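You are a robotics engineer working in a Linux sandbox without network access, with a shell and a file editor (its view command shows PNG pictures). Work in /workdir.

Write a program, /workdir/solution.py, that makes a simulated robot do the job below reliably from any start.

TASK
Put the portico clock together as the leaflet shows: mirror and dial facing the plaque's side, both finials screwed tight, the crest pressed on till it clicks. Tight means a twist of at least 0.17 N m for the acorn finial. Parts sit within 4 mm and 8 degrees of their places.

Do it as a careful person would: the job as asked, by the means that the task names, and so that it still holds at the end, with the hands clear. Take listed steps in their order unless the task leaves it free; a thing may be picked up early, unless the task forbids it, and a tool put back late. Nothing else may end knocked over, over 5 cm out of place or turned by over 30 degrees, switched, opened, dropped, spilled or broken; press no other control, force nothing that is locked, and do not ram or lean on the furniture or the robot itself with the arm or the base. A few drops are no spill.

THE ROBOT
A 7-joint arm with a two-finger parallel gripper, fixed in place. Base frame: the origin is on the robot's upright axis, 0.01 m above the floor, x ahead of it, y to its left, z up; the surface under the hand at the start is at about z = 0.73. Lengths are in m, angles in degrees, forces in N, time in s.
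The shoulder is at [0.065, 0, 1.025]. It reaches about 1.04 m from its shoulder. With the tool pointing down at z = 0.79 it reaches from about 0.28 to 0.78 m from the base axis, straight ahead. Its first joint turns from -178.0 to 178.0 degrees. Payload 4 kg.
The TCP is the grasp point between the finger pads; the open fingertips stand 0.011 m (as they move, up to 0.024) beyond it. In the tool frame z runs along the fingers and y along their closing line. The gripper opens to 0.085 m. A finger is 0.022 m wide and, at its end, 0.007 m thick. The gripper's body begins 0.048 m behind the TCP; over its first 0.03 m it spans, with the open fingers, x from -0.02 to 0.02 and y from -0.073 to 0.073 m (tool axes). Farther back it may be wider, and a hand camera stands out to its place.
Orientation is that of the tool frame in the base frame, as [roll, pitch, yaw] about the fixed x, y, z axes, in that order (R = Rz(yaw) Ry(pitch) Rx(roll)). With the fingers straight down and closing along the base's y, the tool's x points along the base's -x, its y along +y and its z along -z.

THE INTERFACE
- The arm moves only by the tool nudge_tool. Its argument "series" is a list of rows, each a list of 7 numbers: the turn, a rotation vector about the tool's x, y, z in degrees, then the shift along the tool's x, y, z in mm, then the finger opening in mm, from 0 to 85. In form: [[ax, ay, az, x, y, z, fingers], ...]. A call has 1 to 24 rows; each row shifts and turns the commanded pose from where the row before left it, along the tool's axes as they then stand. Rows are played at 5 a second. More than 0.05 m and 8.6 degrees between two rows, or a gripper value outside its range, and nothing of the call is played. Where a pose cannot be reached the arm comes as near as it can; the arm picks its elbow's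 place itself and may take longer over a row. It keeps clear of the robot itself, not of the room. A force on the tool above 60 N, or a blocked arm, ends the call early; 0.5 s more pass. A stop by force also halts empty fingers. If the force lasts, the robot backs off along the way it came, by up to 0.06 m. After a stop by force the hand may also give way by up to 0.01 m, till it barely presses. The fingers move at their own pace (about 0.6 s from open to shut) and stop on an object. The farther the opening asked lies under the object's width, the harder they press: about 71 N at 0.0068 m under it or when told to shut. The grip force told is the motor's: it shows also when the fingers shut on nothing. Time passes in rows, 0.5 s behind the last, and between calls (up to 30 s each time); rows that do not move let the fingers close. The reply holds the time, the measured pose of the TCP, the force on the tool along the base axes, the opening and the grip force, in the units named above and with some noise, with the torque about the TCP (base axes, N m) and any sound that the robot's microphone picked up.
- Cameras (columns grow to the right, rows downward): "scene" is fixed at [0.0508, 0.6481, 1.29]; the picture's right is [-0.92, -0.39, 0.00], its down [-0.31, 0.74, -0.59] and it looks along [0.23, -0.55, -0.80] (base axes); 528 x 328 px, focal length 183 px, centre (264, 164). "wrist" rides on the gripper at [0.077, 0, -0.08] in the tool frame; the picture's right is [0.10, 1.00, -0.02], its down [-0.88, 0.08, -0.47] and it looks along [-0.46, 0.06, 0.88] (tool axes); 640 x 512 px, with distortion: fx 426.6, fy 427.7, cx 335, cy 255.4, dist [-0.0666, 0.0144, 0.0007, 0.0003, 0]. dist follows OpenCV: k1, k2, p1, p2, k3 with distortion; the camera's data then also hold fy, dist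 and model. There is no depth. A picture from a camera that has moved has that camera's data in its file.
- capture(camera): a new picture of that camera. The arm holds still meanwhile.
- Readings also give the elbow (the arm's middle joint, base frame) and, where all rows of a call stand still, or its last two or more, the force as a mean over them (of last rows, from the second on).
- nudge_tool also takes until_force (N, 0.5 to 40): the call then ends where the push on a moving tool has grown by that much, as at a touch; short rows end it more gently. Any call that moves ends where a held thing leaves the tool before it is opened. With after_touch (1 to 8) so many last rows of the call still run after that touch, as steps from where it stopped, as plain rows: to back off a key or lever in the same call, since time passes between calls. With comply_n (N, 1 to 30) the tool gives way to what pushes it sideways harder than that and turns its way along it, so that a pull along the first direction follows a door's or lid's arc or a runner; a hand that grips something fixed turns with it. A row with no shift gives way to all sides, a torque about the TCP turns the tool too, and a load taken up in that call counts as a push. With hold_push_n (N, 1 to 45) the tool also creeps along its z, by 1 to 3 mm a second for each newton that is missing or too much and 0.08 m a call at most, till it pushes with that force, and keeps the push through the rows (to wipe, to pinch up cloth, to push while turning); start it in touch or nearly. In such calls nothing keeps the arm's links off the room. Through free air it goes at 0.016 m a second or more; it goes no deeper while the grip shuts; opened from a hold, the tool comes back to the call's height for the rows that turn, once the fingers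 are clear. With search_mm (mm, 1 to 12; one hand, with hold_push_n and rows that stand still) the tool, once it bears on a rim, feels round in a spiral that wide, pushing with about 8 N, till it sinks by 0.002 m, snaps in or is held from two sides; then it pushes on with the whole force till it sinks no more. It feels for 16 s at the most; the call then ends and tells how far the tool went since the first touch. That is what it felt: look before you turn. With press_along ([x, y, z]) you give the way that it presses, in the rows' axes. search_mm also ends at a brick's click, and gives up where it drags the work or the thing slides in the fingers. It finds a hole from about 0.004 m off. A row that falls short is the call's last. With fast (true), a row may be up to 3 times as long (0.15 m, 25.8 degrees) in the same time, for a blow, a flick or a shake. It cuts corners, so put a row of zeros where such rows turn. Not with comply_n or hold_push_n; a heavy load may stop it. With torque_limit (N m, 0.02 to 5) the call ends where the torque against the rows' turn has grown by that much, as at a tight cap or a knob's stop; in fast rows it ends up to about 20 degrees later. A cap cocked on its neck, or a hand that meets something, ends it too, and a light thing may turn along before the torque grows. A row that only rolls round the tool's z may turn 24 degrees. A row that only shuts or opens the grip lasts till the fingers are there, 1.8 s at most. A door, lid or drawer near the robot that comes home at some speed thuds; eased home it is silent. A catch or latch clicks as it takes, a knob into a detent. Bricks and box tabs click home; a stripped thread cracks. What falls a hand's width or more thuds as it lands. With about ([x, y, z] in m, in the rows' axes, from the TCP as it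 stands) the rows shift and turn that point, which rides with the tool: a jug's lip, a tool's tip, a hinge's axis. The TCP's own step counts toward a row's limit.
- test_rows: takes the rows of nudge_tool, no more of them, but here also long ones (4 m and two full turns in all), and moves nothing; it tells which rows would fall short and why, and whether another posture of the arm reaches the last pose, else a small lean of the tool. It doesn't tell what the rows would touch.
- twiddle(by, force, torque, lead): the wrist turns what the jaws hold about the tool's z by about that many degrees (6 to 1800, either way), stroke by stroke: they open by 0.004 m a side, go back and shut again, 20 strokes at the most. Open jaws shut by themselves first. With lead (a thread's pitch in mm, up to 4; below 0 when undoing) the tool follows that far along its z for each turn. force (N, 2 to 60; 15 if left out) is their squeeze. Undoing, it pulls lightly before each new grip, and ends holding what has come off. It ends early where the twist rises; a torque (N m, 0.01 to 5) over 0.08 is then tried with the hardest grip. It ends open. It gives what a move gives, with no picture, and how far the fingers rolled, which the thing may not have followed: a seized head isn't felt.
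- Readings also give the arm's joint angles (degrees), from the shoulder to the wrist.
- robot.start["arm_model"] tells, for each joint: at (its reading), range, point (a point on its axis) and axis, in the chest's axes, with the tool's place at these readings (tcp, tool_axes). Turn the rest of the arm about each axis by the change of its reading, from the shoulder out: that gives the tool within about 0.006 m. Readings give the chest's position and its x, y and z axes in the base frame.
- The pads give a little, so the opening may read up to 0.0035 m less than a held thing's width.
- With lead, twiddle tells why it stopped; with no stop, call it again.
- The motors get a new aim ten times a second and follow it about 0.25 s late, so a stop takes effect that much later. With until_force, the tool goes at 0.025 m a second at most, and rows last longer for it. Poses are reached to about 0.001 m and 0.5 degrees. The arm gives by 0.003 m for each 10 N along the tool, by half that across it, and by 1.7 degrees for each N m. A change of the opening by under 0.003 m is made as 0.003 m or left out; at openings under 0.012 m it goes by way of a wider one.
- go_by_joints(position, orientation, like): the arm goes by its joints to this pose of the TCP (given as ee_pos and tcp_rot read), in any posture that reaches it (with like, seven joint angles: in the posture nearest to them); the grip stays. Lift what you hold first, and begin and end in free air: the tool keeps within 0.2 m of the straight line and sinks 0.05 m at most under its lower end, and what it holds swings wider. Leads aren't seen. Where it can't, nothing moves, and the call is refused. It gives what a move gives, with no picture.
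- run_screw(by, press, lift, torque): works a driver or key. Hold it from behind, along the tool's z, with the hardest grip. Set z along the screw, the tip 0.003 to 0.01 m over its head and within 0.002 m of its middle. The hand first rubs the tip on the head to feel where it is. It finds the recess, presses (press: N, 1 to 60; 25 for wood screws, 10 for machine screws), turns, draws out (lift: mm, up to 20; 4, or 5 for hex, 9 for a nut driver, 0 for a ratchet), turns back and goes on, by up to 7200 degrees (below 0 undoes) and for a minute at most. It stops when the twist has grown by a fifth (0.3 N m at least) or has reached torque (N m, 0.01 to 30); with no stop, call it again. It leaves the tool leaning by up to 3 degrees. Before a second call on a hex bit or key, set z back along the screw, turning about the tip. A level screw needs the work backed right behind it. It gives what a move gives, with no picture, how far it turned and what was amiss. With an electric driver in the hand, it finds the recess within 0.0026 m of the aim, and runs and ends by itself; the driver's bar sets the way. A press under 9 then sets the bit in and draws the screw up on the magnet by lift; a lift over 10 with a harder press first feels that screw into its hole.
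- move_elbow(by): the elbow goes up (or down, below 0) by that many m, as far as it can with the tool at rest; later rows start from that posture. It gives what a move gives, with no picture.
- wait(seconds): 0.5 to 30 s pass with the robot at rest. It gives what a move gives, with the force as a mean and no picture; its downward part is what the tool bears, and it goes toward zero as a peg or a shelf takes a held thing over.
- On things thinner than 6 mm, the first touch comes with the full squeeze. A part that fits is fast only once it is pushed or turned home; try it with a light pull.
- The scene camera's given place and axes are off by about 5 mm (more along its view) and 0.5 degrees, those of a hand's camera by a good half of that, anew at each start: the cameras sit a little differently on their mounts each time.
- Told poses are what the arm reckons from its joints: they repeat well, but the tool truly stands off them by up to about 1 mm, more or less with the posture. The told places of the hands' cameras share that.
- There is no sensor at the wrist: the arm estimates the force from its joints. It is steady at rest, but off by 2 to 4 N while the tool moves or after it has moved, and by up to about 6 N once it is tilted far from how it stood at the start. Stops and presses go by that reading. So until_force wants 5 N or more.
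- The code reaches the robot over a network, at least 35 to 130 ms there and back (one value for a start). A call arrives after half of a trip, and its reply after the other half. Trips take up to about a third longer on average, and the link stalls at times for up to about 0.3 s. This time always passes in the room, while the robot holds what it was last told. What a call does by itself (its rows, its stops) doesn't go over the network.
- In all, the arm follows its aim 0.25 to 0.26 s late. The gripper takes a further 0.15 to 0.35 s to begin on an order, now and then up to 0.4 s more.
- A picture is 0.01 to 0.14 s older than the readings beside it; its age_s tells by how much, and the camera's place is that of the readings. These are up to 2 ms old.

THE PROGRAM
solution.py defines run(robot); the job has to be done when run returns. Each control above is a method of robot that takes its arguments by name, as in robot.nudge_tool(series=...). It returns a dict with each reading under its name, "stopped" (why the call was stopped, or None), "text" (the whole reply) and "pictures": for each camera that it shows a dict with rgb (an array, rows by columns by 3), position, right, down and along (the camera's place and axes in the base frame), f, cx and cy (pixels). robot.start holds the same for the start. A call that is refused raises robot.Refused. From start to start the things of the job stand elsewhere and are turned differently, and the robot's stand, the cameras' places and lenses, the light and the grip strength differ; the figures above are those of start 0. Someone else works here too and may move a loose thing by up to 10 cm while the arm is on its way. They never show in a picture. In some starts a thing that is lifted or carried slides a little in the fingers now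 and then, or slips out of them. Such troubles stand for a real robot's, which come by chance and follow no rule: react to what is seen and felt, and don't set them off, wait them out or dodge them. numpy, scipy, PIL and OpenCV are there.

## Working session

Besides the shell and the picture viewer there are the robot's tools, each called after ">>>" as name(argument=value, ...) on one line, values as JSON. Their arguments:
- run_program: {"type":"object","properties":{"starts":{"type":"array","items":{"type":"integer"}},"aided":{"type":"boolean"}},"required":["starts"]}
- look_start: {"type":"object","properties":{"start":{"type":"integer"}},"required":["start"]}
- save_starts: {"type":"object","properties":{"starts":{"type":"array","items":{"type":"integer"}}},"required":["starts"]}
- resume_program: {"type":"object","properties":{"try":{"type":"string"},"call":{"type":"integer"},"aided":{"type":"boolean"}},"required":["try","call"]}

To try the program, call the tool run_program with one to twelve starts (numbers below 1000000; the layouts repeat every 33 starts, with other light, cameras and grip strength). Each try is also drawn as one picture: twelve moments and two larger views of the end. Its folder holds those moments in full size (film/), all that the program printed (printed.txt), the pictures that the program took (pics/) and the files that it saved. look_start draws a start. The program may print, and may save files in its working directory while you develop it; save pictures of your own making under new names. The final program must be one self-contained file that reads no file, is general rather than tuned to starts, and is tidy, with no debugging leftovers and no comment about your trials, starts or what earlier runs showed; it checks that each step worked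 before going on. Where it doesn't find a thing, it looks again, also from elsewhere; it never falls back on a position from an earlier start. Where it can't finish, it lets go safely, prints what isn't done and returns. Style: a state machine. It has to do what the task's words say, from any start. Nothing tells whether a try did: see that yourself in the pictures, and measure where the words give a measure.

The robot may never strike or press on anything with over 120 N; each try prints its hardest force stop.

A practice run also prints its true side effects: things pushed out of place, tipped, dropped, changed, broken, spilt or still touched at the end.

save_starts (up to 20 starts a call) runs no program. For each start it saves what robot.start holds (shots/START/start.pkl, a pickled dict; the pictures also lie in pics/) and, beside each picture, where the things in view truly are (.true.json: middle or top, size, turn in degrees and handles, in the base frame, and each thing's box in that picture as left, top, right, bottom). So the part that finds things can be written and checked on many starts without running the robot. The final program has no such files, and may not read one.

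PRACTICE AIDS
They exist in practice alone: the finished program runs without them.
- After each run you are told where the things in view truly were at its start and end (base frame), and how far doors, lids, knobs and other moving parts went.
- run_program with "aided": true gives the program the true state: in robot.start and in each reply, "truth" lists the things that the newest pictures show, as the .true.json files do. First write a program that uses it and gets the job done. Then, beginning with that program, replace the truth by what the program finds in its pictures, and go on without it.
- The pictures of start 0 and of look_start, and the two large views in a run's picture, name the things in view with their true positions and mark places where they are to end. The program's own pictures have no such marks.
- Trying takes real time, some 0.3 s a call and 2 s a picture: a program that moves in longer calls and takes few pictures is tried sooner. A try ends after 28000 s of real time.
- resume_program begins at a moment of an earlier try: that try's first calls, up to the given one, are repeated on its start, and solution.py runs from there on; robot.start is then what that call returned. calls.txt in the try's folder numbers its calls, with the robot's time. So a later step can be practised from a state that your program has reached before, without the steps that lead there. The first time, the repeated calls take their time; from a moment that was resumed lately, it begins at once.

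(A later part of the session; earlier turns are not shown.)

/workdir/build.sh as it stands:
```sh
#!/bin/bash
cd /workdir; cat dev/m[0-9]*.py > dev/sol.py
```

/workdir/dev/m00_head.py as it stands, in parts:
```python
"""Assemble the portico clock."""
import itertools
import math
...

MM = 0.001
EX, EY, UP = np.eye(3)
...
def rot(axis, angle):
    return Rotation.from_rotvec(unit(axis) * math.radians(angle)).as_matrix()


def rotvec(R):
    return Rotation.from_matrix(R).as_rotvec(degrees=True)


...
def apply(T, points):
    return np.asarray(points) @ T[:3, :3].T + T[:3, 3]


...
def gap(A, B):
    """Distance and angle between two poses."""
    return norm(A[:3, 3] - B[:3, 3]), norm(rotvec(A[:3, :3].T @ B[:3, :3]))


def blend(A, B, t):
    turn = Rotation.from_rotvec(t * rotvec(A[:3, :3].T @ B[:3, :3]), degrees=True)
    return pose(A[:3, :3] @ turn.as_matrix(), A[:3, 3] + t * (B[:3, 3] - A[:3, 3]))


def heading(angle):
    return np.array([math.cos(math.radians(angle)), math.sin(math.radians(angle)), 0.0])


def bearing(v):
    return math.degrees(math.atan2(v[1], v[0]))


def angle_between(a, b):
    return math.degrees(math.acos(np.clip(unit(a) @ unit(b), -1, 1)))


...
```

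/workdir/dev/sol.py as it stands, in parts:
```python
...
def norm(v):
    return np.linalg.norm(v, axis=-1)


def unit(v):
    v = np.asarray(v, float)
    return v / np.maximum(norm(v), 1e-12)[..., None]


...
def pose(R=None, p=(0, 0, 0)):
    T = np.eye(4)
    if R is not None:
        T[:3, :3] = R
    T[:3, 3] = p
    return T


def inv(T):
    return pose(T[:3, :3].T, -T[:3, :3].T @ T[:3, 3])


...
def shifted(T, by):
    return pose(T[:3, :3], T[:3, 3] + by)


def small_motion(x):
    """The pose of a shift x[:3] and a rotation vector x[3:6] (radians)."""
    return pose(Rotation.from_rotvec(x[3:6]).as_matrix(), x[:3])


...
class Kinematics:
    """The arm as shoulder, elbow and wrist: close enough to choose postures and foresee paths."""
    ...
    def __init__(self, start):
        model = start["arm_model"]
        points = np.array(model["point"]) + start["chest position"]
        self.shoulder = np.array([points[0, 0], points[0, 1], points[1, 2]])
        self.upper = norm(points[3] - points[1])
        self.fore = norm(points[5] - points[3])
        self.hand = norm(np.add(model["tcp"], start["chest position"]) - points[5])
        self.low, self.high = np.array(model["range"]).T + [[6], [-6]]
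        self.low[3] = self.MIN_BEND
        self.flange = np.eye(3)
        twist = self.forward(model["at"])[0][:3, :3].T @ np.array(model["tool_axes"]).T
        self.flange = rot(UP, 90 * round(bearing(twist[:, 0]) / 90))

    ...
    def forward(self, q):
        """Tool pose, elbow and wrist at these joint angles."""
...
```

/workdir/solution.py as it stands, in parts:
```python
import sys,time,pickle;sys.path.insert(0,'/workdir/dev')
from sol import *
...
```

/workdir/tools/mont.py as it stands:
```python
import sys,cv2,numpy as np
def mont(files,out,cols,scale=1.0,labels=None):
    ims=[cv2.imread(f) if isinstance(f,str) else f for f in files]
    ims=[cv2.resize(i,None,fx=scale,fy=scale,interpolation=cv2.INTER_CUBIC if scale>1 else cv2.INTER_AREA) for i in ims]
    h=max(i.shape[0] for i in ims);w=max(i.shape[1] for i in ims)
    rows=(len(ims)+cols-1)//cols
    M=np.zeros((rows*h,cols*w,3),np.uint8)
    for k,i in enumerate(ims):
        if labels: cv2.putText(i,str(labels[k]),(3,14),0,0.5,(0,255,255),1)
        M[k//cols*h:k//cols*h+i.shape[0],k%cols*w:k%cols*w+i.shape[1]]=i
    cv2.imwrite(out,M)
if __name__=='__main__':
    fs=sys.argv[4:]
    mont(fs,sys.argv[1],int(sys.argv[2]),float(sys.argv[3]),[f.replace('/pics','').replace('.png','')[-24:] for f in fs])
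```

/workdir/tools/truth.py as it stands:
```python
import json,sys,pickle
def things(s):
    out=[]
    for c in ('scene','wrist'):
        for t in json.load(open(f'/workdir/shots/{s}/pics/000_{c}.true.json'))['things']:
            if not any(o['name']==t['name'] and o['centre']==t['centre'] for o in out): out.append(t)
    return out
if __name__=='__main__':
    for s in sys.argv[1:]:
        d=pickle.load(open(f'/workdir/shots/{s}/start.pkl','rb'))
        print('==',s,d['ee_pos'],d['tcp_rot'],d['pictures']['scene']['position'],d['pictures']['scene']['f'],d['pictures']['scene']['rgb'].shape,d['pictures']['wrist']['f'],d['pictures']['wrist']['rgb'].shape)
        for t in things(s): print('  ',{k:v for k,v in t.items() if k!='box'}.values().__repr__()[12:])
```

View /workdir/view/a.png

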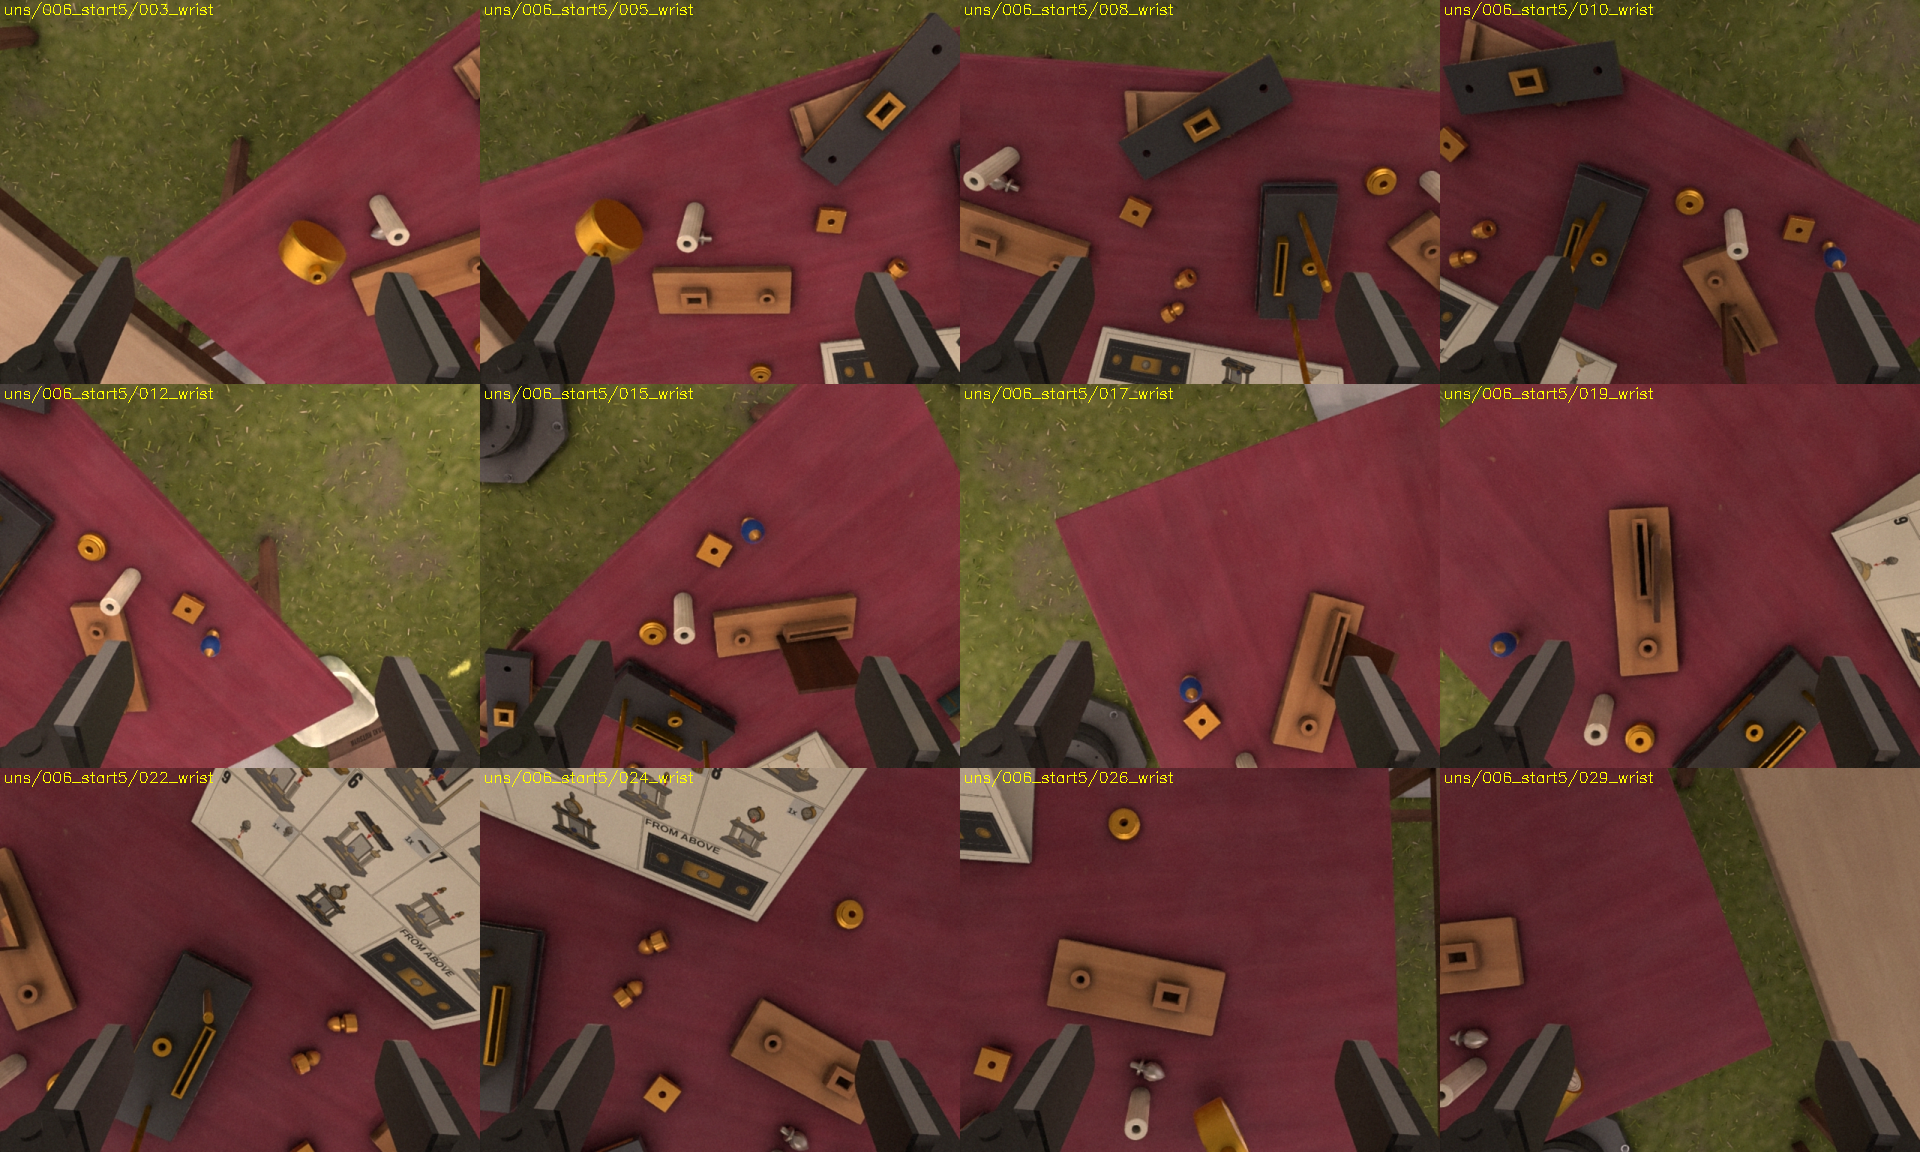

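```bash
cd /workdir; cat > dev/ba_test.py <<'E'
import sys,pickle,time;sys.path.insert(0,'/workdir/dev')
from sol import *
from scipy.sparse.csgraph import connected_components
from scipy.sparse import coo_matrix
np.set_printoptions(precision=2,suppress=True,linewidth=200)
V=pickle.load(open(sys.argv[1],'rb'))
sift=cv2.SIFT_create(1500,contrastThreshold=0.015)
Ts=[];rays=[];des=[]
t=time.time()
for w,r in V:
    R=np.array([w['right'],w['down'],w['along']]).T;u,_,vt=np.linalg.svd(R);Ts.append(pose(u@vt,w['position']))
    K=np.array([[w['f'],0,w['cx']-.5],[0,w['fy'],w['cy']-.5],[0,0,1]])
    kp,d=sift.detectAndCompute(cv2.cvtColor(w['rgb'],cv2.COLOR_RGB2GRAY),None)
    p=cv2.undistortPoints(np.array([k.pt for k in kp])[:,None]-0.25,K,w['dist'])[:,0]
    rays.append(np.c_[p,np.ones(len(p))]);des.append(unit(d).astype('f'))
Ts=np.array(Ts);N=len(V);off=np.cumsum([0]+[len(r) for r in rays]);E=[]
for i in range(N):
  for j in range(i):
    a=unit(rays[i]@Ts[i,:3,:3].T);b=unit(rays[j]@Ts[j,:3,:3].T);base=Ts[j,:3,3]-Ts[i,:3,3]
    S=des[i]@des[j].T; S[np.abs(unit(np.cross(a,base))@b.T)>0.025]=0
    m=S.argmax(1);s=S.max(1);mut=S.argmax(0)[m]==np.arange(len(m));S[np.arange(len(m)),m]=0
    ok=mut&(s>0.9)&((1-s)<0.5*(1-S.max(1)))
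    E+=list(zip(np.nonzero(ok)[0]+off[i],m[ok]+off[j]))
E=np.array(E);n,lab=connected_components(coo_matrix((np.ones(len(E)),E.T),shape=(off[-1],)*2),directed=False)
keep=np.bincount(lab)[lab]>1;tr=np.unique(lab[keep],return_inverse=True)[1];vi=np.repeat(np.arange(N),np.diff(off))[keep];ray=np.concatenate(rays)[keep]
print('obs',len(tr),tr.max(),np.bincount(vi),time.time()-t)
def res(x,w,full=False):
    C=np.array([shifted(Ts[i],x[9+6*i:12+6*i])@small_motion(np.r_[0,0,0,x[12+6*i:15+6*i]])@small_motion(x) for i in range(N)])
    rr=ray*[1+x[6],1+x[6],1]+[x[7],x[8],0]
    d=unit(np.einsum('nij,nj->ni',C[vi,:3,:3],rr));P=(np.eye(3)-d[:,:,None]*d[:,None])*(w**2)[:,None,None];o=C[vi,:3,3]
    A=np.zeros((tr.max()+1,3,3));b=np.zeros((tr.max()+1,3));np.add.at(A,tr,P);np.add.at(b,tr,np.einsum('nij,nj->ni',P,o))
    X=np.linalg.solve(A+1e-12*np.eye(3),b[...,None])[...,0]
    c=np.einsum('nji,nj->ni',C[vi,:3,:3],X[tr]-o)
    r=(c[:,:2]/c[:,2:]-rr[:,:2])*K[0,0]
    return (r,X) if full else r
for name,sp,sr,si in (('fixed',1e-6,1e-6,1e-6),('trans',5e-4,1e-5,1e-6),('both',5e-4,1e-3,1e-6),('both+K',5e-4,1e-3,5e-3)):
    sig=np.r_[[.003]*3,[.006]*3,[si]*3,([sp]*3+[sr]*3)*N];x=np.zeros(len(sig));w=np.ones(len(tr))
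    for it in range(7):
        r=res(x,np.ones(len(tr)));e=norm(r);w=1/np.sqrt(1+(e/max(0.4,3/2**it))**4);r=res(x,w)
        J=np.array([((res(x+1e-6*np.eye(len(x))[k],w)-r)*w[:,None]).ravel()/1e-6 for k in range(len(x))]).T/0.3
        H=J.T@J+np.diag(sig**-2.);x-=np.linalg.solve(H,J.T@(r*w[:,None]).ravel()/0.3+x/sig**2)
    print(name,'med',np.median(e).round(3),'t',x[:3]*1e3,'+-',np.sqrt(np.diag(np.linalg.inv(H)))[:3]*1e3,'r',np.degrees(x[3:6]),'K',x[6:9]*K[0,0])
    if name=='both': print((x[9:].reshape(N,6)*[1e3,1e3,1e3,57.3,57.3,57.3]).T)
E
python3 dev/ba_test.py runs/006_start3/views.pkl;python3 dev/ba_test.py runs/006_start5/views.pkl
```

```text
obs 2205 810 [109 145 224 268 205 288  92 248 244 185 112  85] 0.9507520198822021
fixed med 5.478 t [-1.87 -2.56 -2.56] +- [0.11 0.21 0.54] r [ 0.09 -0.17 -0.19] K [-0.  0.  0.]
trans med 5.47 t [-1.22 -2.79 -0.45] +- [0.22 0.74 2.24] r [ 0.12 -0.21 -0.25] K [-0.  0.  0.]
both med 5.376 t [-1.67 -3.62 -1.2 ] +- [0.25 0.79 2.31] r [ 0.02 -0.12 -0.15] K [-0. -0. -0.]
[[ 0.25  0.59 -0.38  0.48 -0.18 -0.14 -0.23  0.28  0.36 -0.3  -0.09 -0.64]
 [ 0.44  0.36 -0.28  0.43 -0.68 -0.81 -0.09  0.72  0.97 -0.89  0.69 -0.85]
 [ 0.28  0.66 -0.5   0.47 -0.33 -0.75 -0.18 -0.07  0.2   0.03  0.27 -0.1 ]
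 [ 0.12  0.16 -0.11  0.02 -0.09 -0.02  0.03 -0.08 -0.09  0.28 -0.07 -0.16]
 [-0.07 -0.02  0.09 -0.03 -0.17  0.16 -0.06 -0.08 -0.    0.04  0.06  0.08]
 [-0.02  0.05  0.   -0.03 -0.09  0.12 -0.04  0.08 -0.17  0.07  0.02  0.02]]
both+K med 5.366 t [-1.24 -4.42 -2.79] +- [0.24 0.78 2.31] r [ 0.01 -0.09 -0.14] K [-7.93 -0.38 -0.8 ]
obs 2182 769 [134 213 233 236 171 217 164 152 216 224 147  75] 1.1910521984100342
fixed med 6.181 t [ 0.11 -0.36 -5.77] +- [0.08 0.32 0.84] r [ 0.01 -0.02 -0.12] K [ 0. -0. -0.]
trans med 6.212 t [ 0.47 -1.18 -2.87] +- [0.24 0.79 2.21] r [ 0.   -0.04 -0.15] K [-0. -0. -0.]
both med 6.198 t [ 1.03 -1.38 -1.33] +- [0.25 0.85 2.39] r [ 0.06 -0.1  -0.18] K [ 0. -0. -0.]
[[ 0.31 -0.16 -0.48  0.64  0.12 -0.08  0.09  0.01  0.69 -0.68 -0.07 -0.38]
 [-0.03 -0.26  0.57 -0.04 -0.51  0.1  -0.38  0.38  0.67 -0.04  0.31 -0.77]
 [ 0.65  0.34 -0.36 -0.5   0.44 -0.21  0.34 -0.21 -0.45  0.06 -0.23  0.13]
 [-0.02 -0.03 -0.01  0.03 -0.01  0.02 -0.02 -0.02 -0.1   0.06  0.05  0.06]
 [ 0.08 -0.   -0.06  0.    0.05 -0.    0.07 -0.02 -0.08 -0.04 -0.07  0.06]
 [ 0.01  0.05 -0.02  0.02  0.02 -0.01  0.05  0.02  0.01 -0.03 -0.1  -0.01]]
both+K med 6.187 t [ 1.04 -0.27 -1.45] +- [0.25 0.86 2.41] r [-0.11 -0.05 -0.15] K [-1.68 -0.41 -3.  ]
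```

```bash
cd /workdir; python3 - <<'E'
s=open('dev/ba_test.py').read()
a=s.index("for i in range(N):\n  for j");b=s.index("E=np.array(E);n,lab")
s=s[:a]+'''for i in range(N):
  for j in range(i):
    a=unit(rays[i]@Ts[i,:3,:3].T);b=unit(rays[j]@Ts[j,:3,:3].T);base=Ts[j,:3,3]-Ts[i,:3,3]
    S=des[i]@des[j].T
    m=S.argmax(1);s=S.max(1);mut=S.argmax(0)[m]==np.arange(len(m));S[np.arange(len(m)),m]=0
    ok=mut&(s>0.85)&((1-s)<0.65*(1-S.max(1)))&(np.abs((unit(np.cross(a,base))*b[m]).sum(1))<0.03)&(norm(rays[i]-rays[j][m])>0.01)
    E+=list(zip(np.nonzero(ok)[0]+off[i],m[ok]+off[j]))
E=np.array(E);allv=np.repeat(np.arange(N),np.diff(off));allr=np.concatenate(rays)
def epi(x):
    C=Ts@small_motion(x);d=unit(np.einsum('nkij,nkj->nki',C[allv[E],:3,:3],allr[E]));b=np.diff(C[allv[E],:3,3],axis=1)[:,0]
    n0,n1=np.cross(d[:,0],b),np.cross(d[:,1],b)
    return (n0*d[:,1]).sum(1)/np.hypot(norm(n0),norm(n1))*K[0,0]
from scipy.optimize import least_squares
x=np.zeros(6)
for f in (3,1,.4): x=least_squares(epi,x,loss='cauchy',f_scale=f,x_scale=1e-3).x
print(len(E),x*[1e3,1e3,1e3,57.3,57.3,57.3],np.percentile(abs(epi(x)),[25,50,75,90]))
E=E[abs(epi(x))<1.0]
'''+s[b:]
s=s.replace("print('obs'","""bad=np.unique((lambda u,c:u[c>1]//N)(*np.unique(tr*N+vi,return_counts=True)));k=~np.isin(tr,bad);tr=np.unique(tr[k],return_inverse=True)[1];vi=vi[k];ray=ray[k]
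print('obs'""")
open('dev/ba_test.py','w').write(s)
E
python3 dev/ba_test.py runs/006_start3/views.pkl;python3 dev/ba_test.py runs/006_start5/views.pkl
```

```text
734 [-1.49 -2.15 -1.85  0.26 -0.22 -0.16] [0.18 0.6  4.21 7.45]
obs 675 299 [ 19  36 107 138  83 139  13  59  43  21   9   8] 0.8612525463104248
fixed med 0.252 t [-1.77 -1.83 -2.98] +- [0.11 0.27 0.48] r [ 0.32 -0.19 -0.16] K [-0. -0. -0.]
trans med 0.223 t [-1.96 -2.3  -1.07] +- [0.25 0.78 2.25] r [ 0.29 -0.17 -0.18] K [-0. -0.  0.]
both med 0.203 t [-1.78 -2.62 -0.92] +- [0.28 0.86 2.38] r [ 0.24 -0.2  -0.18] K [-0. -0. -0.]
[[-0.02 -0.07  0.13  0.26  0.14  0.03 -0.14 -0.05 -0.13 -0.   -0.12 -0.03]
 [-0.03  0.02  0.3  -0.03 -0.39  0.33  0.02  0.09 -0.07 -0.02 -0.04 -0.17]
 [ 0.21  0.16 -0.5   0.07 -0.18 -0.19  0.19 -0.15  0.21 -0.05  0.06  0.18]
 [-0.01 -0.   -0.    0.03  0.    0.01 -0.   -0.01  0.01 -0.01  0.03 -0.04]
 [ 0.05 -0.05  0.03  0.   -0.02 -0.    0.    0.01  0.01 -0.   -0.05  0.03]
 [-0.01  0.01  0.05  0.03  0.01  0.02 -0.02  0.03 -0.04 -0.06 -0.01 -0.02]]
both+K med 0.205 t [-1.51 -3.6  -1.99] +- [0.31 0.88 2.46] r [ 0.13 -0.1  -0.18] K [-3.75 -1.03 -0.7 ]
781 [ 0.34 -1.1  -6.87 -0.07 -0.03 -0.15] [0.18 0.58 2.96 6.72]
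obs 740 335 [ 45  74 108 108  86  77  54  38  60  54  29   7] 0.9026169776916504
fixed med 0.243 t [ 0.23 -0.96 -6.79] +- [0.08 0.31 0.68] r [-0.04 -0.02 -0.15] K [ 0. -0. -0.]
trans med 0.204 t [ 0.55 -2.14 -2.88] +- [0.24 0.79 2.21] r [-0.03 -0.03 -0.14] K [ 0.  0. -0.]
both med 0.185 t [ 0.71 -2.94 -0.55] +- [0.27 0.87 2.38] r [-0.04 -0.04 -0.13] K [-0. -0. -0.]
[[-0.25  0.03  0.11  0.2  -0.18  0.12 -0.03 -0.14  0.14  0.04  0.26 -0.29]
 [ 0.12 -0.25  0.24 -0.02 -0.16  0.11 -0.44  0.37  0.09  0.09 -0.16  0.02]
 [-0.05  0.46  0.21 -0.51 -0.06 -0.04  0.1   0.39 -0.36 -0.39  0.    0.24]
 [-0.02  0.01  0.03 -0.02 -0.03  0.06 -0.04 -0.03  0.02 -0.    0.02  0.  ]
 [ 0.04  0.01 -0.03 -0.02 -0.02  0.03  0.03 -0.03 -0.01 -0.02  0.    0.02]
 [-0.    0.02 -0.    0.01  0.01 -0.01  0.04 -0.05 -0.03 -0.   -0.03  0.03]]
both+K med 0.186 t [ 0.78 -2.84 -0.55] +- [0.28 0.91 2.4 ] r [-0.07 -0.01 -0.12] K [-0.57 -0.32 -0.53]
```

```bash
cd /workdir; cat > /tmp/sz.py <<'E'
import sys;sys.path.insert(0,'tools')
from truth import things
import numpy as np,collections
D=collections.defaultdict(list);S=[]
for s in range(33):
    T=things(s);k=(T[0]['size'][0]+T[0]['size'][2])/(.230+.1768);S.append(k);z0=T[0]['centre'][2]-T[0]['size'][2]/2
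    for t in T: D[t['name']+str(t['tilt'] if 'bridge' not in t['name'] else '')].append(np.r_[t['size'],t['centre'][2]-z0]/k*1000)
print(min(S),max(S))
for n,v in D.items(): print(n,len(v),np.mean(v,0).round(1),np.std(v,0).round(1))
E
python3 /tmp/sz.py; python3 -c "
import cv2,sys;sys.path.insert(0,'tools')
from mont import mont
R='runs/005_start4/pics/'
c=lambda f,x,y,w,h,s:cv2.resize(cv2.convertScaleAbs(cv2.imread(R+f+'_wrist.png')[y:y+h,x:x+w],alpha=1.6),None,fx=s,fy=s,interpolation=cv2.INTER_CUBIC)
mont([c('005',150,180,160,130,3),c('005',410,140,80,65,6),c('007',240,140,80,65,6),c('007',240,310,80,65,6),c('012',260,110,80,65,6),c('025',320,0,160,130,3)],'view/a.png',3)"
```

```text
0.8677482792527039 0.9783677482792527
clock plinth0 33 [230.  100.  176.8  88.4] [0.3 0.3 0.3 0.1]
round column base0 61 [38.4 36.5 17.   8.5] [0.3 0.3 0.3 0.4]
alabaster column0 66 [25.5 24.2 85.2 42.6] [0.3 0.3 0.3 0.4]
square capital0 66 [35.2 35.2 17.   8.5] [0.3 0.3 0.3 0.4]
clock bridge 33 [208.6  59.6  28.8  26. ] [0.4 0.4 0.3 5.5]
clock mirror0 33 [ 85.2   6.6 115.1  74.5] [0.3 0.2 0.3 0.4]
blue urn0 29 [28.8 28.1 60.6 30.4] [0.3 0.3 0.4 0.4]
clock drum0 32 [ 80.9  38.4 113.9  59.6] [0.3 0.3 0.3 6.1]
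acorn finial102 63 [25.5 25.5 38.4 11.4] [0.3 0.3 0.3 0.6]
pine cone crest83 30 [24.4 23.8 46.9 12.2] [0.4 0.3 0.3 4.4]
mirror holder0 9 [213.   74.7  38.3  19. ] [0.4 0.2 0.4 0.3]
bridge rest 27 [142.9  54.9  15.4   7.7] [9.3 3.6 1.  0.6]
movement holder0 14 [213.   85.2  32.   16. ] [0.4 0.2 0.3 0.5]
blue urn80 1 [28.6 27.6 60.3 11.8] [0. 0. 0. 0.]
blue urn99 1 [29.1 28.  60.3 16.1] [0. 0. 0. 0.]
clock drum90 1 [ 81.1  38.9 114.3  18.9] [0. 0. 0. 0.]
```

View /workdir/view/a.png

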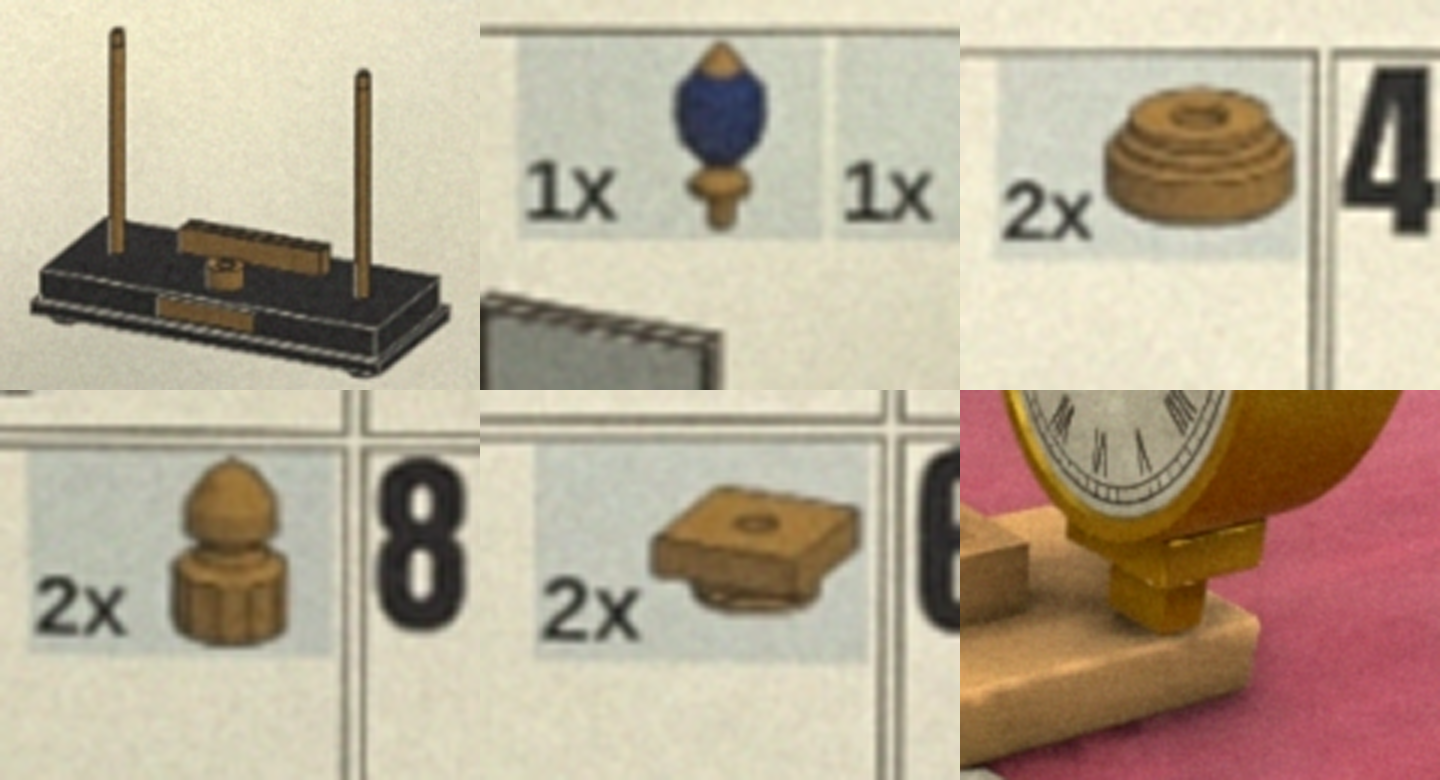

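```bash
cd /workdir; cat > dev/m12_arm.py <<'E'
class Trouble(Exception):
    """A step went otherwise than planned."""


class Arm:
    """Moves in base coordinates, and the latest readings."""

    def __init__(self, robot):
        self.robot = robot
        self.kinematics = Kinematics(robot.start)
        self.opening = WIDE
        self.note(robot.start)
        self.aim = self.pose

    def note(self, reply):
        self.reply = reply
        self.pose = pose(Rotation.from_euler("xyz", reply["tcp_rot"], degrees=True).as_matrix(),
                         reply["ee_pos"])
        self.joints = np.array(reply["joint angles"])
        self.force = np.array(reply.get("mean force", reply["contact_force"]))
        self.width = reply["grip_width"]

    def call(self, control, aim=None, **arguments):
        """Use a control that leaves the arm aiming at `aim`, or else at where it stands."""
        try:
            self.note(getattr(self.robot, control)(**arguments))
        except self.robot.Refused as refusal:
            raise Trouble(f"{control} was refused: {refusal}") from refusal
        cut_short = self.reply["stopped"] or "short by" in self.reply["text"]
        self.aim = self.pose if aim is None or cut_short else aim
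        return self.reply

    def follow(self, path, step=45 * MM, rest=0, **options):
        """Move through the poses in straight lines; tell whether nothing stopped the arm."""
        poses = [self.aim]
        for goal in path:
            origin = poses[-1]
            distance, angle = gap(origin, goal)
            count = int(max(distance / step, angle / 8.4)) + 1
            poses += [blend(origin, goal, (i + 1) / count) for i in range(count)]
        poses += poses[-1:] * rest
        while len(poses) > 1:
            steps = [inv(A) @ B for A, B in itertools.pairwise(poses[:25])]
            rows = [np.r_[rotvec(D[:3, :3]), D[:3, 3] / MM, self.opening / MM].round(4).tolist()
                    for D in steps]
            poses = poses[len(rows):]
            self.call("nudge_tool", poses[0], series=rows, **options)
            if self.aim is not poses[0]:
                return False
        return True

    def move(self, path, **options):
        if not self.follow(path, **options):
            raise Trouble(f"the arm stopped: {self.reply['stopped'] or 'out of reach'}")

    def swing(self, T, joints):
        angles = Rotation.from_matrix(T[:3, :3]).as_euler("xyz", degrees=True)
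        self.call("go_by_joints", T, position=T[:3, 3].tolist(), orientation=angles.tolist(),
                  like=joints.tolist())
        if self.reply["stopped"]:
            raise Trouble(f"the arm stopped: {self.reply['stopped']}")

    def set_fingers(self, opening):
        self.opening = float(np.clip(opening, 0, WIDE))
        self.follow([], rest=2)


E
cat > dev/m20_shapes.py <<'E'
# ------------------------------------------------------------------------------------------------
# Shapes (millimetres in the constructors, metres inside)
# ------------------------------------------------------------------------------------------------
SKIN = 0.15 * MM


def midpoints(length, spacing):
    count = max(1, round(length / spacing))
    return (np.arange(count) + 0.5) / count


class Block:
    """A box given by its ranges along x, y and z; one number is a range about zero."""

    def __init__(self, paint, *ranges):
        self.paint = paint
        self.frame = np.eye(4)
        self.low, self.high = np.array([r if np.ndim(r) else (-r, r) for r in ranges]).T * MM

    def distance(self, points):
        beyond = np.maximum(self.low - points, points - self.high)
        return norm(np.maximum(beyond, 0)) + np.minimum(beyond.max(-1), 0)

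    def hides(self, points, eye):
        if (self.high - self.low).min() < 2 * SKIN:
            return np.zeros(len(points), bool)
        ray = eye - points + 1e-12
        a, b = (self.low + SKIN - points) / ray, (self.high - SKIN - points) / ray
        return np.maximum(np.minimum(a, b).max(1), 0) < np.minimum(np.maximum(a, b).min(1), 1)

    def edges(self, eye, spacing):
        """Points on the edges and the edges' directions."""
        size, rows = self.high - self.low, []
        for axis, a, b in itertools.product(range(3), (0, 1), (0, 1)):
            across = [(axis + 1) % 3, (axis + 2) % 3]
            thin = size[across] < MM
            if size[axis] < MM or (thin & [a, b]).any():
                continue
            share = np.outer(midpoints(size[axis], spacing), np.eye(3)[axis])
            share[:, across] = np.where(thin, 0.5, [a, b])
            rows.append(np.c_[self.low + share * size, np.tile(np.eye(3)[axis], (len(share), 1))])
        return np.concatenate(rows)

    def surface(self, spacing):
        """Points on the faces and their normals."""
        size, rows = self.high - self.low, []
        for axis, side in itertools.product(range(3), (0, 1)):
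            shares = [[side] if i == axis else midpoints(size[i], spacing) for i in range(3)]
            points = self.low + np.array(list(itertools.product(*shares))) * size
            normal = np.eye(3)[axis] * (2 * side - 1)
            if np.delete(size, axis).min() > MM:
                rows.append(np.c_[points, np.tile(normal, (len(points), 1))])
        return np.concatenate(rows)


class Turned:
    """A solid of revolution, given by (radius, height) pairs from the bottom up."""

    def __init__(self, paint, profile, at=(0, 0, 0), turn=None):
        self.paint = paint
        self.frame = pose(turn, np.array(at) * MM)
        self.r, self.z = np.array(profile, float).T * MM
        side = np.diff(self.z) > 0.3 * MM
        self.r0, self.z0, self.z1 = self.r[:-1][side], self.z[:-1][side], self.z[1:][side]
        self.slope = np.diff(self.r)[side] / np.diff(self.z)[side]

    @staticmethod
    def spokes(radius, spacing):
        angles = 2 * np.pi * midpoints(max(2 * np.pi * radius / spacing, 8), 1)
        return np.c_[np.cos(angles), np.sin(angles), 0 * angles]

    def distance(self, points):
        z = points[:, 2]
        outward = norm(points[:, :2]) - np.interp(z, self.z, self.r)
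        return np.maximum(outward, np.maximum(self.z[0] - z, z - self.z[-1]))

    def hides(self, points, eye):
        ray = eye - points + 1e-12
        z, rise = points[:, 2:], ray[:, 2:]
        a, b = (self.z0 + SKIN / 5 - z) / rise, (self.z1 - SKIN / 5 - z) / rise
        enter, leave = np.maximum(np.minimum(a, b), 0), np.minimum(np.maximum(a, b), 1)
        radius, growth = self.r0 - SKIN + self.slope * (z - self.z0), self.slope * rise
        A = (ray[:, :2] ** 2).sum(1, keepdims=True) - growth ** 2
        B = (ray[:, :2] * points[:, :2]).sum(1, keepdims=True) - radius * growth
        C = (points[:, :2] ** 2).sum(1, keepdims=True) - radius ** 2
        t = np.array([enter, leave, np.clip(-B / (A + 1e-18), enter, leave)])
        return ((((A * t + 2 * B) * t + C).min(0) < 0) & (enter < leave)).any(1)

    def edges(self, eye, spacing):
        """Points on the sharp rims and on the outline seen from `eye`, and their directions."""
        course = np.arctan2(np.diff(self.z) + 1e-9, np.diff(self.r))
        sharp = np.r_[True, abs(np.diff(course)) > 0.7, True] & (self.r > 1.5 * MM)
        rows = []
        for radius, height in zip(self.r[sharp], self.z[sharp]):
            out = self.spokes(radius, spacing)
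            rows.append(np.c_[radius * out + height * UP, -out[:, 1], out[:, 0], out[:, 2]])
        for r0, z0, z1, slope in zip(self.r0, self.z0, self.z1, self.slope):
            cosine = (r0 + slope * (eye[2] - z0)) / (math.hypot(eye[0], eye[1]) + 1e-9)
            rise = midpoints((z1 - z0) * math.hypot(1, slope), spacing)[:, None] * (z1 - z0)
            for side in (1, -1) if abs(cosine) < 1 else ():
                out = heading(bearing(eye) + side * math.degrees(math.acos(cosine)))
                along = (slope * out + UP) / math.hypot(1, slope)
                rows.append(np.c_[(r0 + slope * rise) * out + (z0 + rise) * UP, 0 * rise + along])
        return np.concatenate(rows)

    def surface(self, spacing):
        """Points on the surface and their normals."""
        rows = []
        for r, z, dr, dz in zip(self.r, self.z, np.diff(self.r), np.diff(self.z)):
            for t in midpoints(math.hypot(dr, dz), spacing):
                out = self.spokes(r + t * dr, spacing)
                rows.append(np.c_[(r + t * dr) * out + (z + t * dz) * UP, unit(dz * out - dr * UP)])
        return np.concatenate(rows)


class Shape:
    """Several solids fixed together."""

    def __init__(self, *solids):
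        self.solids = solids

    def distance(self, points):
        return np.min([s.distance(apply(inv(s.frame), points)) for s in self.solids], axis=0)

    def hides(self, points, eye):
        hidden = np.zeros(len(points), bool)
        for solid in self.solids:
            back = inv(solid.frame)
            hidden |= solid.hides(apply(back, points), apply(back, eye))
        return hidden

    def edges(self, eye, spacing):
        """The edge points that the shape itself leaves in sight of `eye`, and their directions."""
        points, directions = [], []
        for solid in self.solids:
            rows = solid.edges(apply(inv(solid.frame), eye), spacing)
            points.append(apply(solid.frame, rows[:, :3]))
            directions.append(rows[:, 3:] @ solid.frame[:3, :3].T)
        points, directions = np.concatenate(points), np.concatenate(directions)
        seen = ~self.hides(points, eye)
        return points[seen], directions[seen]

    @functools.cached_property
    def cloud(self):
        """Points all over the shape, its edges included."""
        return np.concatenate([
            apply(s.frame, np.r_[s.surface(5 * MM), s.edges(UP, 3 * MM)][:, :3]) for s in self.solids])

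    @functools.cached_property
    def hull(self):
        return self.cloud[ConvexHull(self.cloud).vertices]

    @functools.cached_property
    def middle(self):
        return (self.cloud.min(0) + self.cloud.max(0)) / 2

    @functools.cached_property
    def radius(self):
        return norm(self.cloud - self.middle).max()


def finger_reach(opening):
    """How far the fingertips stand beyond the TCP; they swing forward as they close."""
    return math.sqrt((57.5 * MM) ** 2 - (opening / 2 - 5.5 * MM) ** 2) - 33 * MM


def hand_shape(opening):
    inner, tip = opening / 2 / MM, finger_reach(opening) / MM
    fingers = [Block("hand", half, sorted((side * inner, side * (inner + thick))), span)
               for side in (1, -1)
               for half, thick, span in ((11, 7.5, (tip - 39, tip)), (11, 16, (tip - 39, tip - 14)),
                                         (20, 32, (-60, tip - 39)))]
    return Shape(*fingers, Block("hand", 20, 73, (-95, -48)), Block("hand", 38, 43, (-140, -66)),
                 Block("hand", (30, 108), 30, (-135, -64)))


E
sed -i 's/^import itertools/import functools\nimport itertools/; s/^MM = 0.001/MM = 0.001\nWIDE = 85 * MM/' dev/m00_head.py
cat > dev/m50_route.py <<'E'
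# ------------------------------------------------------------------------------------------------
# Free space and routes
# ------------------------------------------------------------------------------------------------
class Obstacles:
    """A cloud of points to keep clear of, over the table top."""

    FAR = 40 * MM

    def __init__(self, points, table):
        self.points, self.table = points, table
        self.tree = cKDTree(points)
        self.sparse = points[np.unique(np.round(points / (15 * MM)), axis=0, return_index=True)[1]]

    def hand_room(self, T, opening):
        """The distance from the hand to the nearest point."""
        near = self.tree.query_ball_point(apply(T, [0.02, 0, -0.06]), 0.15, return_sorted=False)
        if not near:
            return self.FAR
        return min(self.FAR, hand_shape(opening).distance(apply(inv(T), self.points[near])).min())

    def hand_height(self, T, opening):
        """The heights of the fingers and of the rest of the hand over the table."""
        up = T[2, :3]
        lows = [np.minimum(s.low * up, s.high * up).sum() for s in hand_shape(opening).solids]
        return min(lows[0], lows[3]) + T[2, 3] - self.table, min(lows[1:3] + lows[4:]) + T[2, 3] - self.table

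    def load_room(self, points):
        nearest = self.tree.query(points, distance_upper_bound=self.FAR)[0].min()
        return min(self.FAR, nearest)

    def arm_room(self, T, elbow, wrist):
        room = self.FAR
        for a, b in ((apply(T, [0, 0, -0.17]), wrist), (wrist, elbow)):
            t = np.clip((self.sparse - a) @ (b - a) / norm(b - a) ** 2, 0, 1)
            nearest = norm(self.sparse - a - np.outer(t, b - a)).min()
            room = min(room, min(nearest, a[2] - self.table, b[2] - self.table) - 50 * MM)
        return room


class Router:
    """Plans and drives collision-free moves: up, across by the joints, and down."""

    def __init__(self, arm):
        self.arm, self.kinematics = arm, arm.kinematics

    def continued(self, T, joints):
        """The posture for T that follows on from `joints` without a flip of the wrist, or None."""
        for q in sorted(self.kinematics.postures(T), key=lambda q: abs(q - joints).max()):
            if abs(q[4] + q[6] - joints[4] - joints[6]) < 60 and abs(q[4] - joints[4]) < 80:
                return q
        return None

    def line(self, A, B, joints):
        """Poses and postures along the straight line from A to B, or None if out of reach."""
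        distance, angle = gap(A, B)
        count, stations = int(max(distance / (15 * MM), angle / 6)) + 1, []
        for i in range(count + 1):
            T = blend(A, B, i / count)
            joints = self.continued(T, joints)
            if joints is None:
                return None
            stations.append((T, joints))
        return stations

    def arc(self, start, end):
        """Poses and postures along the even turn of all joints between two stations."""
        (A, qa), (B, qb) = start, end
        slips = [inv(self.kinematics.forward(q)[0]) @ T for T, q in (start, end)]
        count = int(max(abs(qb - qa) / [2, 2, 4, 3, 5, 4, 8])) + 1
        return [(self.kinematics.forward(qa + t * (qb - qa))[0] @ blend(*slips, t), qa + t * (qb - qa))
                for t in np.linspace(0, 1, count + 1)]

    def rise(self, T, joints, height):
        """The way from T up to a height, drawn in toward the shoulder as far as the reach needs."""
        lift = max(height - T[2, 3], 0)
        if lift < MM:
            return [(T, joints)]
        inward = -unit((T[:3, 3] - self.kinematics.hand * T[:3, 2] - self.kinematics.shoulder) * [1, 1, 0])
        for share in (0, 0.2, 0.4, 0.7, 1.1, -0.3):
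            top = shifted(T, lift * (UP + share * inward))
            stations = self.line(blend(T, top, min(1, 0.02 / lift)), top, joints)
            if stations:
                return [(T, joints)] + stations
        return None

    def room(self, station, obstacles, load):
        T, joints = station
        room = min(obstacles.hand_room(T, self.arm.opening), *obstacles.hand_height(T, self.arm.opening),
                   obstacles.arm_room(T, *self.kinematics.forward(joints)[1:]))
        if load is not None:
            points = apply(T, load)
            room = min(room, obstacles.load_room(points), points[:, 2].min() - obstacles.table)
        return room

    def is_clear(self, stations, obstacles, load):
        """Whether the way keeps a good margin, which may shrink only toward its two ends."""
        ends = [(s[0], self.room(s, obstacles, load)) for s in (stations[0], stations[-1])]
        for station in stations[len(stations) // 2:] + stations[:len(stations) // 2]:
            needed = min(25 * MM, *(min(0.7 * room, room - MM) + 0.1 * gap(T, station[0])[0]
                                    for T, room in ends))
            if self.room(station, obstacles, load) < needed:
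                return False
        return True

    def plan(self, goal, obstacles, load=None, posture=None):
        """The legs (up, across, down) of a way to the goal, or None."""
        here, joints = self.arm.aim, self.arm.joints
        postures = [posture] if posture is not None else sorted(
            self.kinematics.postures(goal), key=lambda q: abs(q - joints).max() + abs(q[4]))
        heights = max(here[2, 3], goal[2, 3]) + np.array([-1, 0, 0.04, 0.08, 0.13, 0.18, 0.24, 0.31, 0.38])
        for q, height in itertools.product(postures, heights):
            up, down = self.rise(here, joints, height), self.rise(goal, q, height)
            if up and down:
                across = self.arc(up[-1], down[-1])
                if self.is_clear(up + across + down[::-1], obstacles, load):
                    return up, across, down[::-1]
        return None

    def drive(self, legs):
        up, across, down = legs
        bends = np.array([q[5] for _, q in across])
        turn = abs(across[-1][1] - across[0][1])
        lift, drop = [T for T, _ in up[1:][-1:]], [T for T, _ in down[1:][-1:]]
        if abs(bends).min() > 15 or turn[4] < 30:
            self.arm.move(lift + self.thinned([T for T, _ in across]))
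        elif lift:
            self.arm.move(lift)
        T, q = down[0]
        sag = self.kinematics.forward(q)[1][2] - self.arm.reply["elbow"][2]
        if gap(self.arm.aim, T)[0] > MM or abs(self.arm.joints - q)[4:].max() > 40 or sag > 0.06:
            self.arm.swing(T, q)
        self.arm.move(drop, rest=1)

    @staticmethod
    def thinned(poses):
        """As few of the poses as give rows of a legal length."""
        kept = [poses[0]]
        for T, following in itertools.pairwise(poses[1:]):
            distance, angle = gap(kept[-1], following)
            if distance > 44 * MM or angle > 8.3:
                kept.append(T)
        return kept[1:] + poses[-1:]

    def travel(self, goal, obstacles, load=None, posture=None):
        legs = self.plan(goal, obstacles, load, posture)
        if legs is None:
            raise Trouble("no clear way leads there")
        self.drive(legs)


E
./build.sh
cat > dev/devlog.py <<'E'
"""development wrapper: logs calls and keeps the pictures"""
import pickle,time,numpy as np
T0=time.time();F=None
def log(*a):
    global F
    if F is None: F=open('log.txt','w')
    print(*a,file=F,flush=True)
class Logged:
    def __init__(s,robot): s.r=robot;s.start=robot.start;s.Refused=robot.Refused;s.n=0;s.last=robot.start;s.truth=robot.start.get('truth');s.vf=open('views.pk','wb');s.npic=0
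    def __getattr__(s,name):
        def f(**k):
            try: r=getattr(s.r,name)(**k)
            except s.Refused as e: log('  REFUSED',name,e); raise
            s.n+=1
            if 'truth' in r: s.truth=r['truth']
            if name=='capture':
                pickle.dump((s.n,{a:b for a,b in r['pictures'][k['camera']].items() if a!='rgb'},{a:b for a,b in s.last.items() if a not in('pictures','truth')},r.get('truth')),s.vf);s.vf.flush()
                log(f'  #{s.n} capture v{s.npic}');s.npic+=1
            elif 'ee_pos' in r:
                s.last=r
                skip=('time_s','ee_pos','tcp_rot','contact_force','moment','grip_width','grasp_force','joint angles','elbow','joints allow','chest','mean force')
                extra=' | '.join(l for l in r['text'].split('\n') if not l.startswith(skip))
                o={a:(np.round(b,2).tolist()) for a,b in k.items() if a not in('series','position','orientation','like')}
                log(f"  #{s.n} {name[:5]}{len(k.get('series',[])) or ''} {o or ''} t{r['time_s']}/{time.time()-T0:.0f} p{r['ee_pos']} F{r.get('mean force',r['contact_force'])} w{r['grip_width']*1000:.1f}/{r['grasp_force']:.0f} q{np.round(r['joint angles']).astype(int).tolist()} {extra}".replace(', ',','))
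            return r
        return f
E
cat > solution.py <<'E'
import sys;sys.path.insert(0,'/workdir/dev');sys.path.insert(0,'/workdir/tools')
from sol import *
from devlog import *
def run(robot):
    robot=Logged(robot); arm=Arm(robot); ro=Router(arm); k=arm.kinematics; things={}
    def cap():
        r=robot.capture(camera='wrist')
        for t in r['truth']: things[t['name']+str(np.round(t['centre'][:2],2))]=t
    for t in robot.truth: things[t['name']+str(np.round(t['centre'][:2],2))]=t
    w=robot.start['pictures']['wrist']; C=inv(arm.pose)@pose(np.array([w['right'],w['down'],w['along']]).T,w['position'])
    def tool(az,r,z,tilt,yaw): return pose(rot(UP,az)@rot(EY,180-tilt)@rot(UP,yaw),k.shoulder*[1,1,0]+heading(az)*r+UP*z)
    ob=Obstacles(np.array([[2,2,2.]]),0.95)
    az=[90,68,45,22,0]
    if bearing(arm.pose[:3,3])<45: az=az[::-1]
    for T in [tool(a,0.42,1.07,0,20) for a in az]+[tool(a,0.72,1.08,25,160) for a in np.linspace(az[-1],az[0],6)]:
        ro.travel(T,ob); cap()
    z0=[t for t in things.values() if 'plinth' in t['name']][0]['foot_top_z'][0]
    pts=[]
    for t in things.values():
        sz=np.array(t['size'])*500
        if t['tilt']>30: sz[:2]=sz.max()
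        pts.append(apply(pose(rot(UP,t['yaw']),[*t['centre'][:2],z0]),Shape(Block('x',sz[0],sz[1],(0,(t['foot_top_z'][1]-z0)*1000))).cloud))
    log([t['name'] for t in things.values()])
    ob=Obstacles(np.concatenate(pts),z0)
    done=set()
    for t in sorted(things.values(),key=lambda t:abs(np.hypot(*t['centre'][:2])-0.68)):
        if t['name'] not in done and t['name']!='leaflet': done.add(t['name']); t['use']=1
    for t in sorted([t for t in things.values() if 'use' in t],key=lambda t:bearing(t['centre'])):
        c=np.array(t['centre']); d=0.135+max(t['size'])*0.75; n=0; used=[]
        for el,a in [(25,0),(28,60),(28,-60),(35,30),(35,-30),(45,0),(45,90),(45,-90),(55,90),(55,-90),(89,0),(55,180),(65,180)]:
            al=heading(bearing(c)+a)*np.cos(np.radians(el))-UP*np.sin(np.radians(el))
            if any(angle_between(al,u)<35 for u in used): continue
            for spin in (0,180,90,-90) if el>40 else (180,160,200,90,-90,0):
                right=heading(bearing(c)+a+90); R=np.array([right,np.cross(al,right),al]).T@rot(UP,spin)@rot(EX,-7)
                T=pose(R,c-d*al)@inv(C); u,_,vt=np.linalg.svd(T[:3,:3]); T[:3,:3]=u@vt
                qs=k.postures(T)
                if not qs or ro.room((T,qs[0]),ob,None)<0.02: continue
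                legs=ro.plan(T,ob)
                if legs:
                    log('LOOK',t['name'],el,a,spin,np.round(legs[2][-1][1]))
                    try: ro.drive(legs)
                    except Trouble as e: log('TROUBLE',e); continue
                    cap(); used.append(al); break
E
```

```text
(no output)
```

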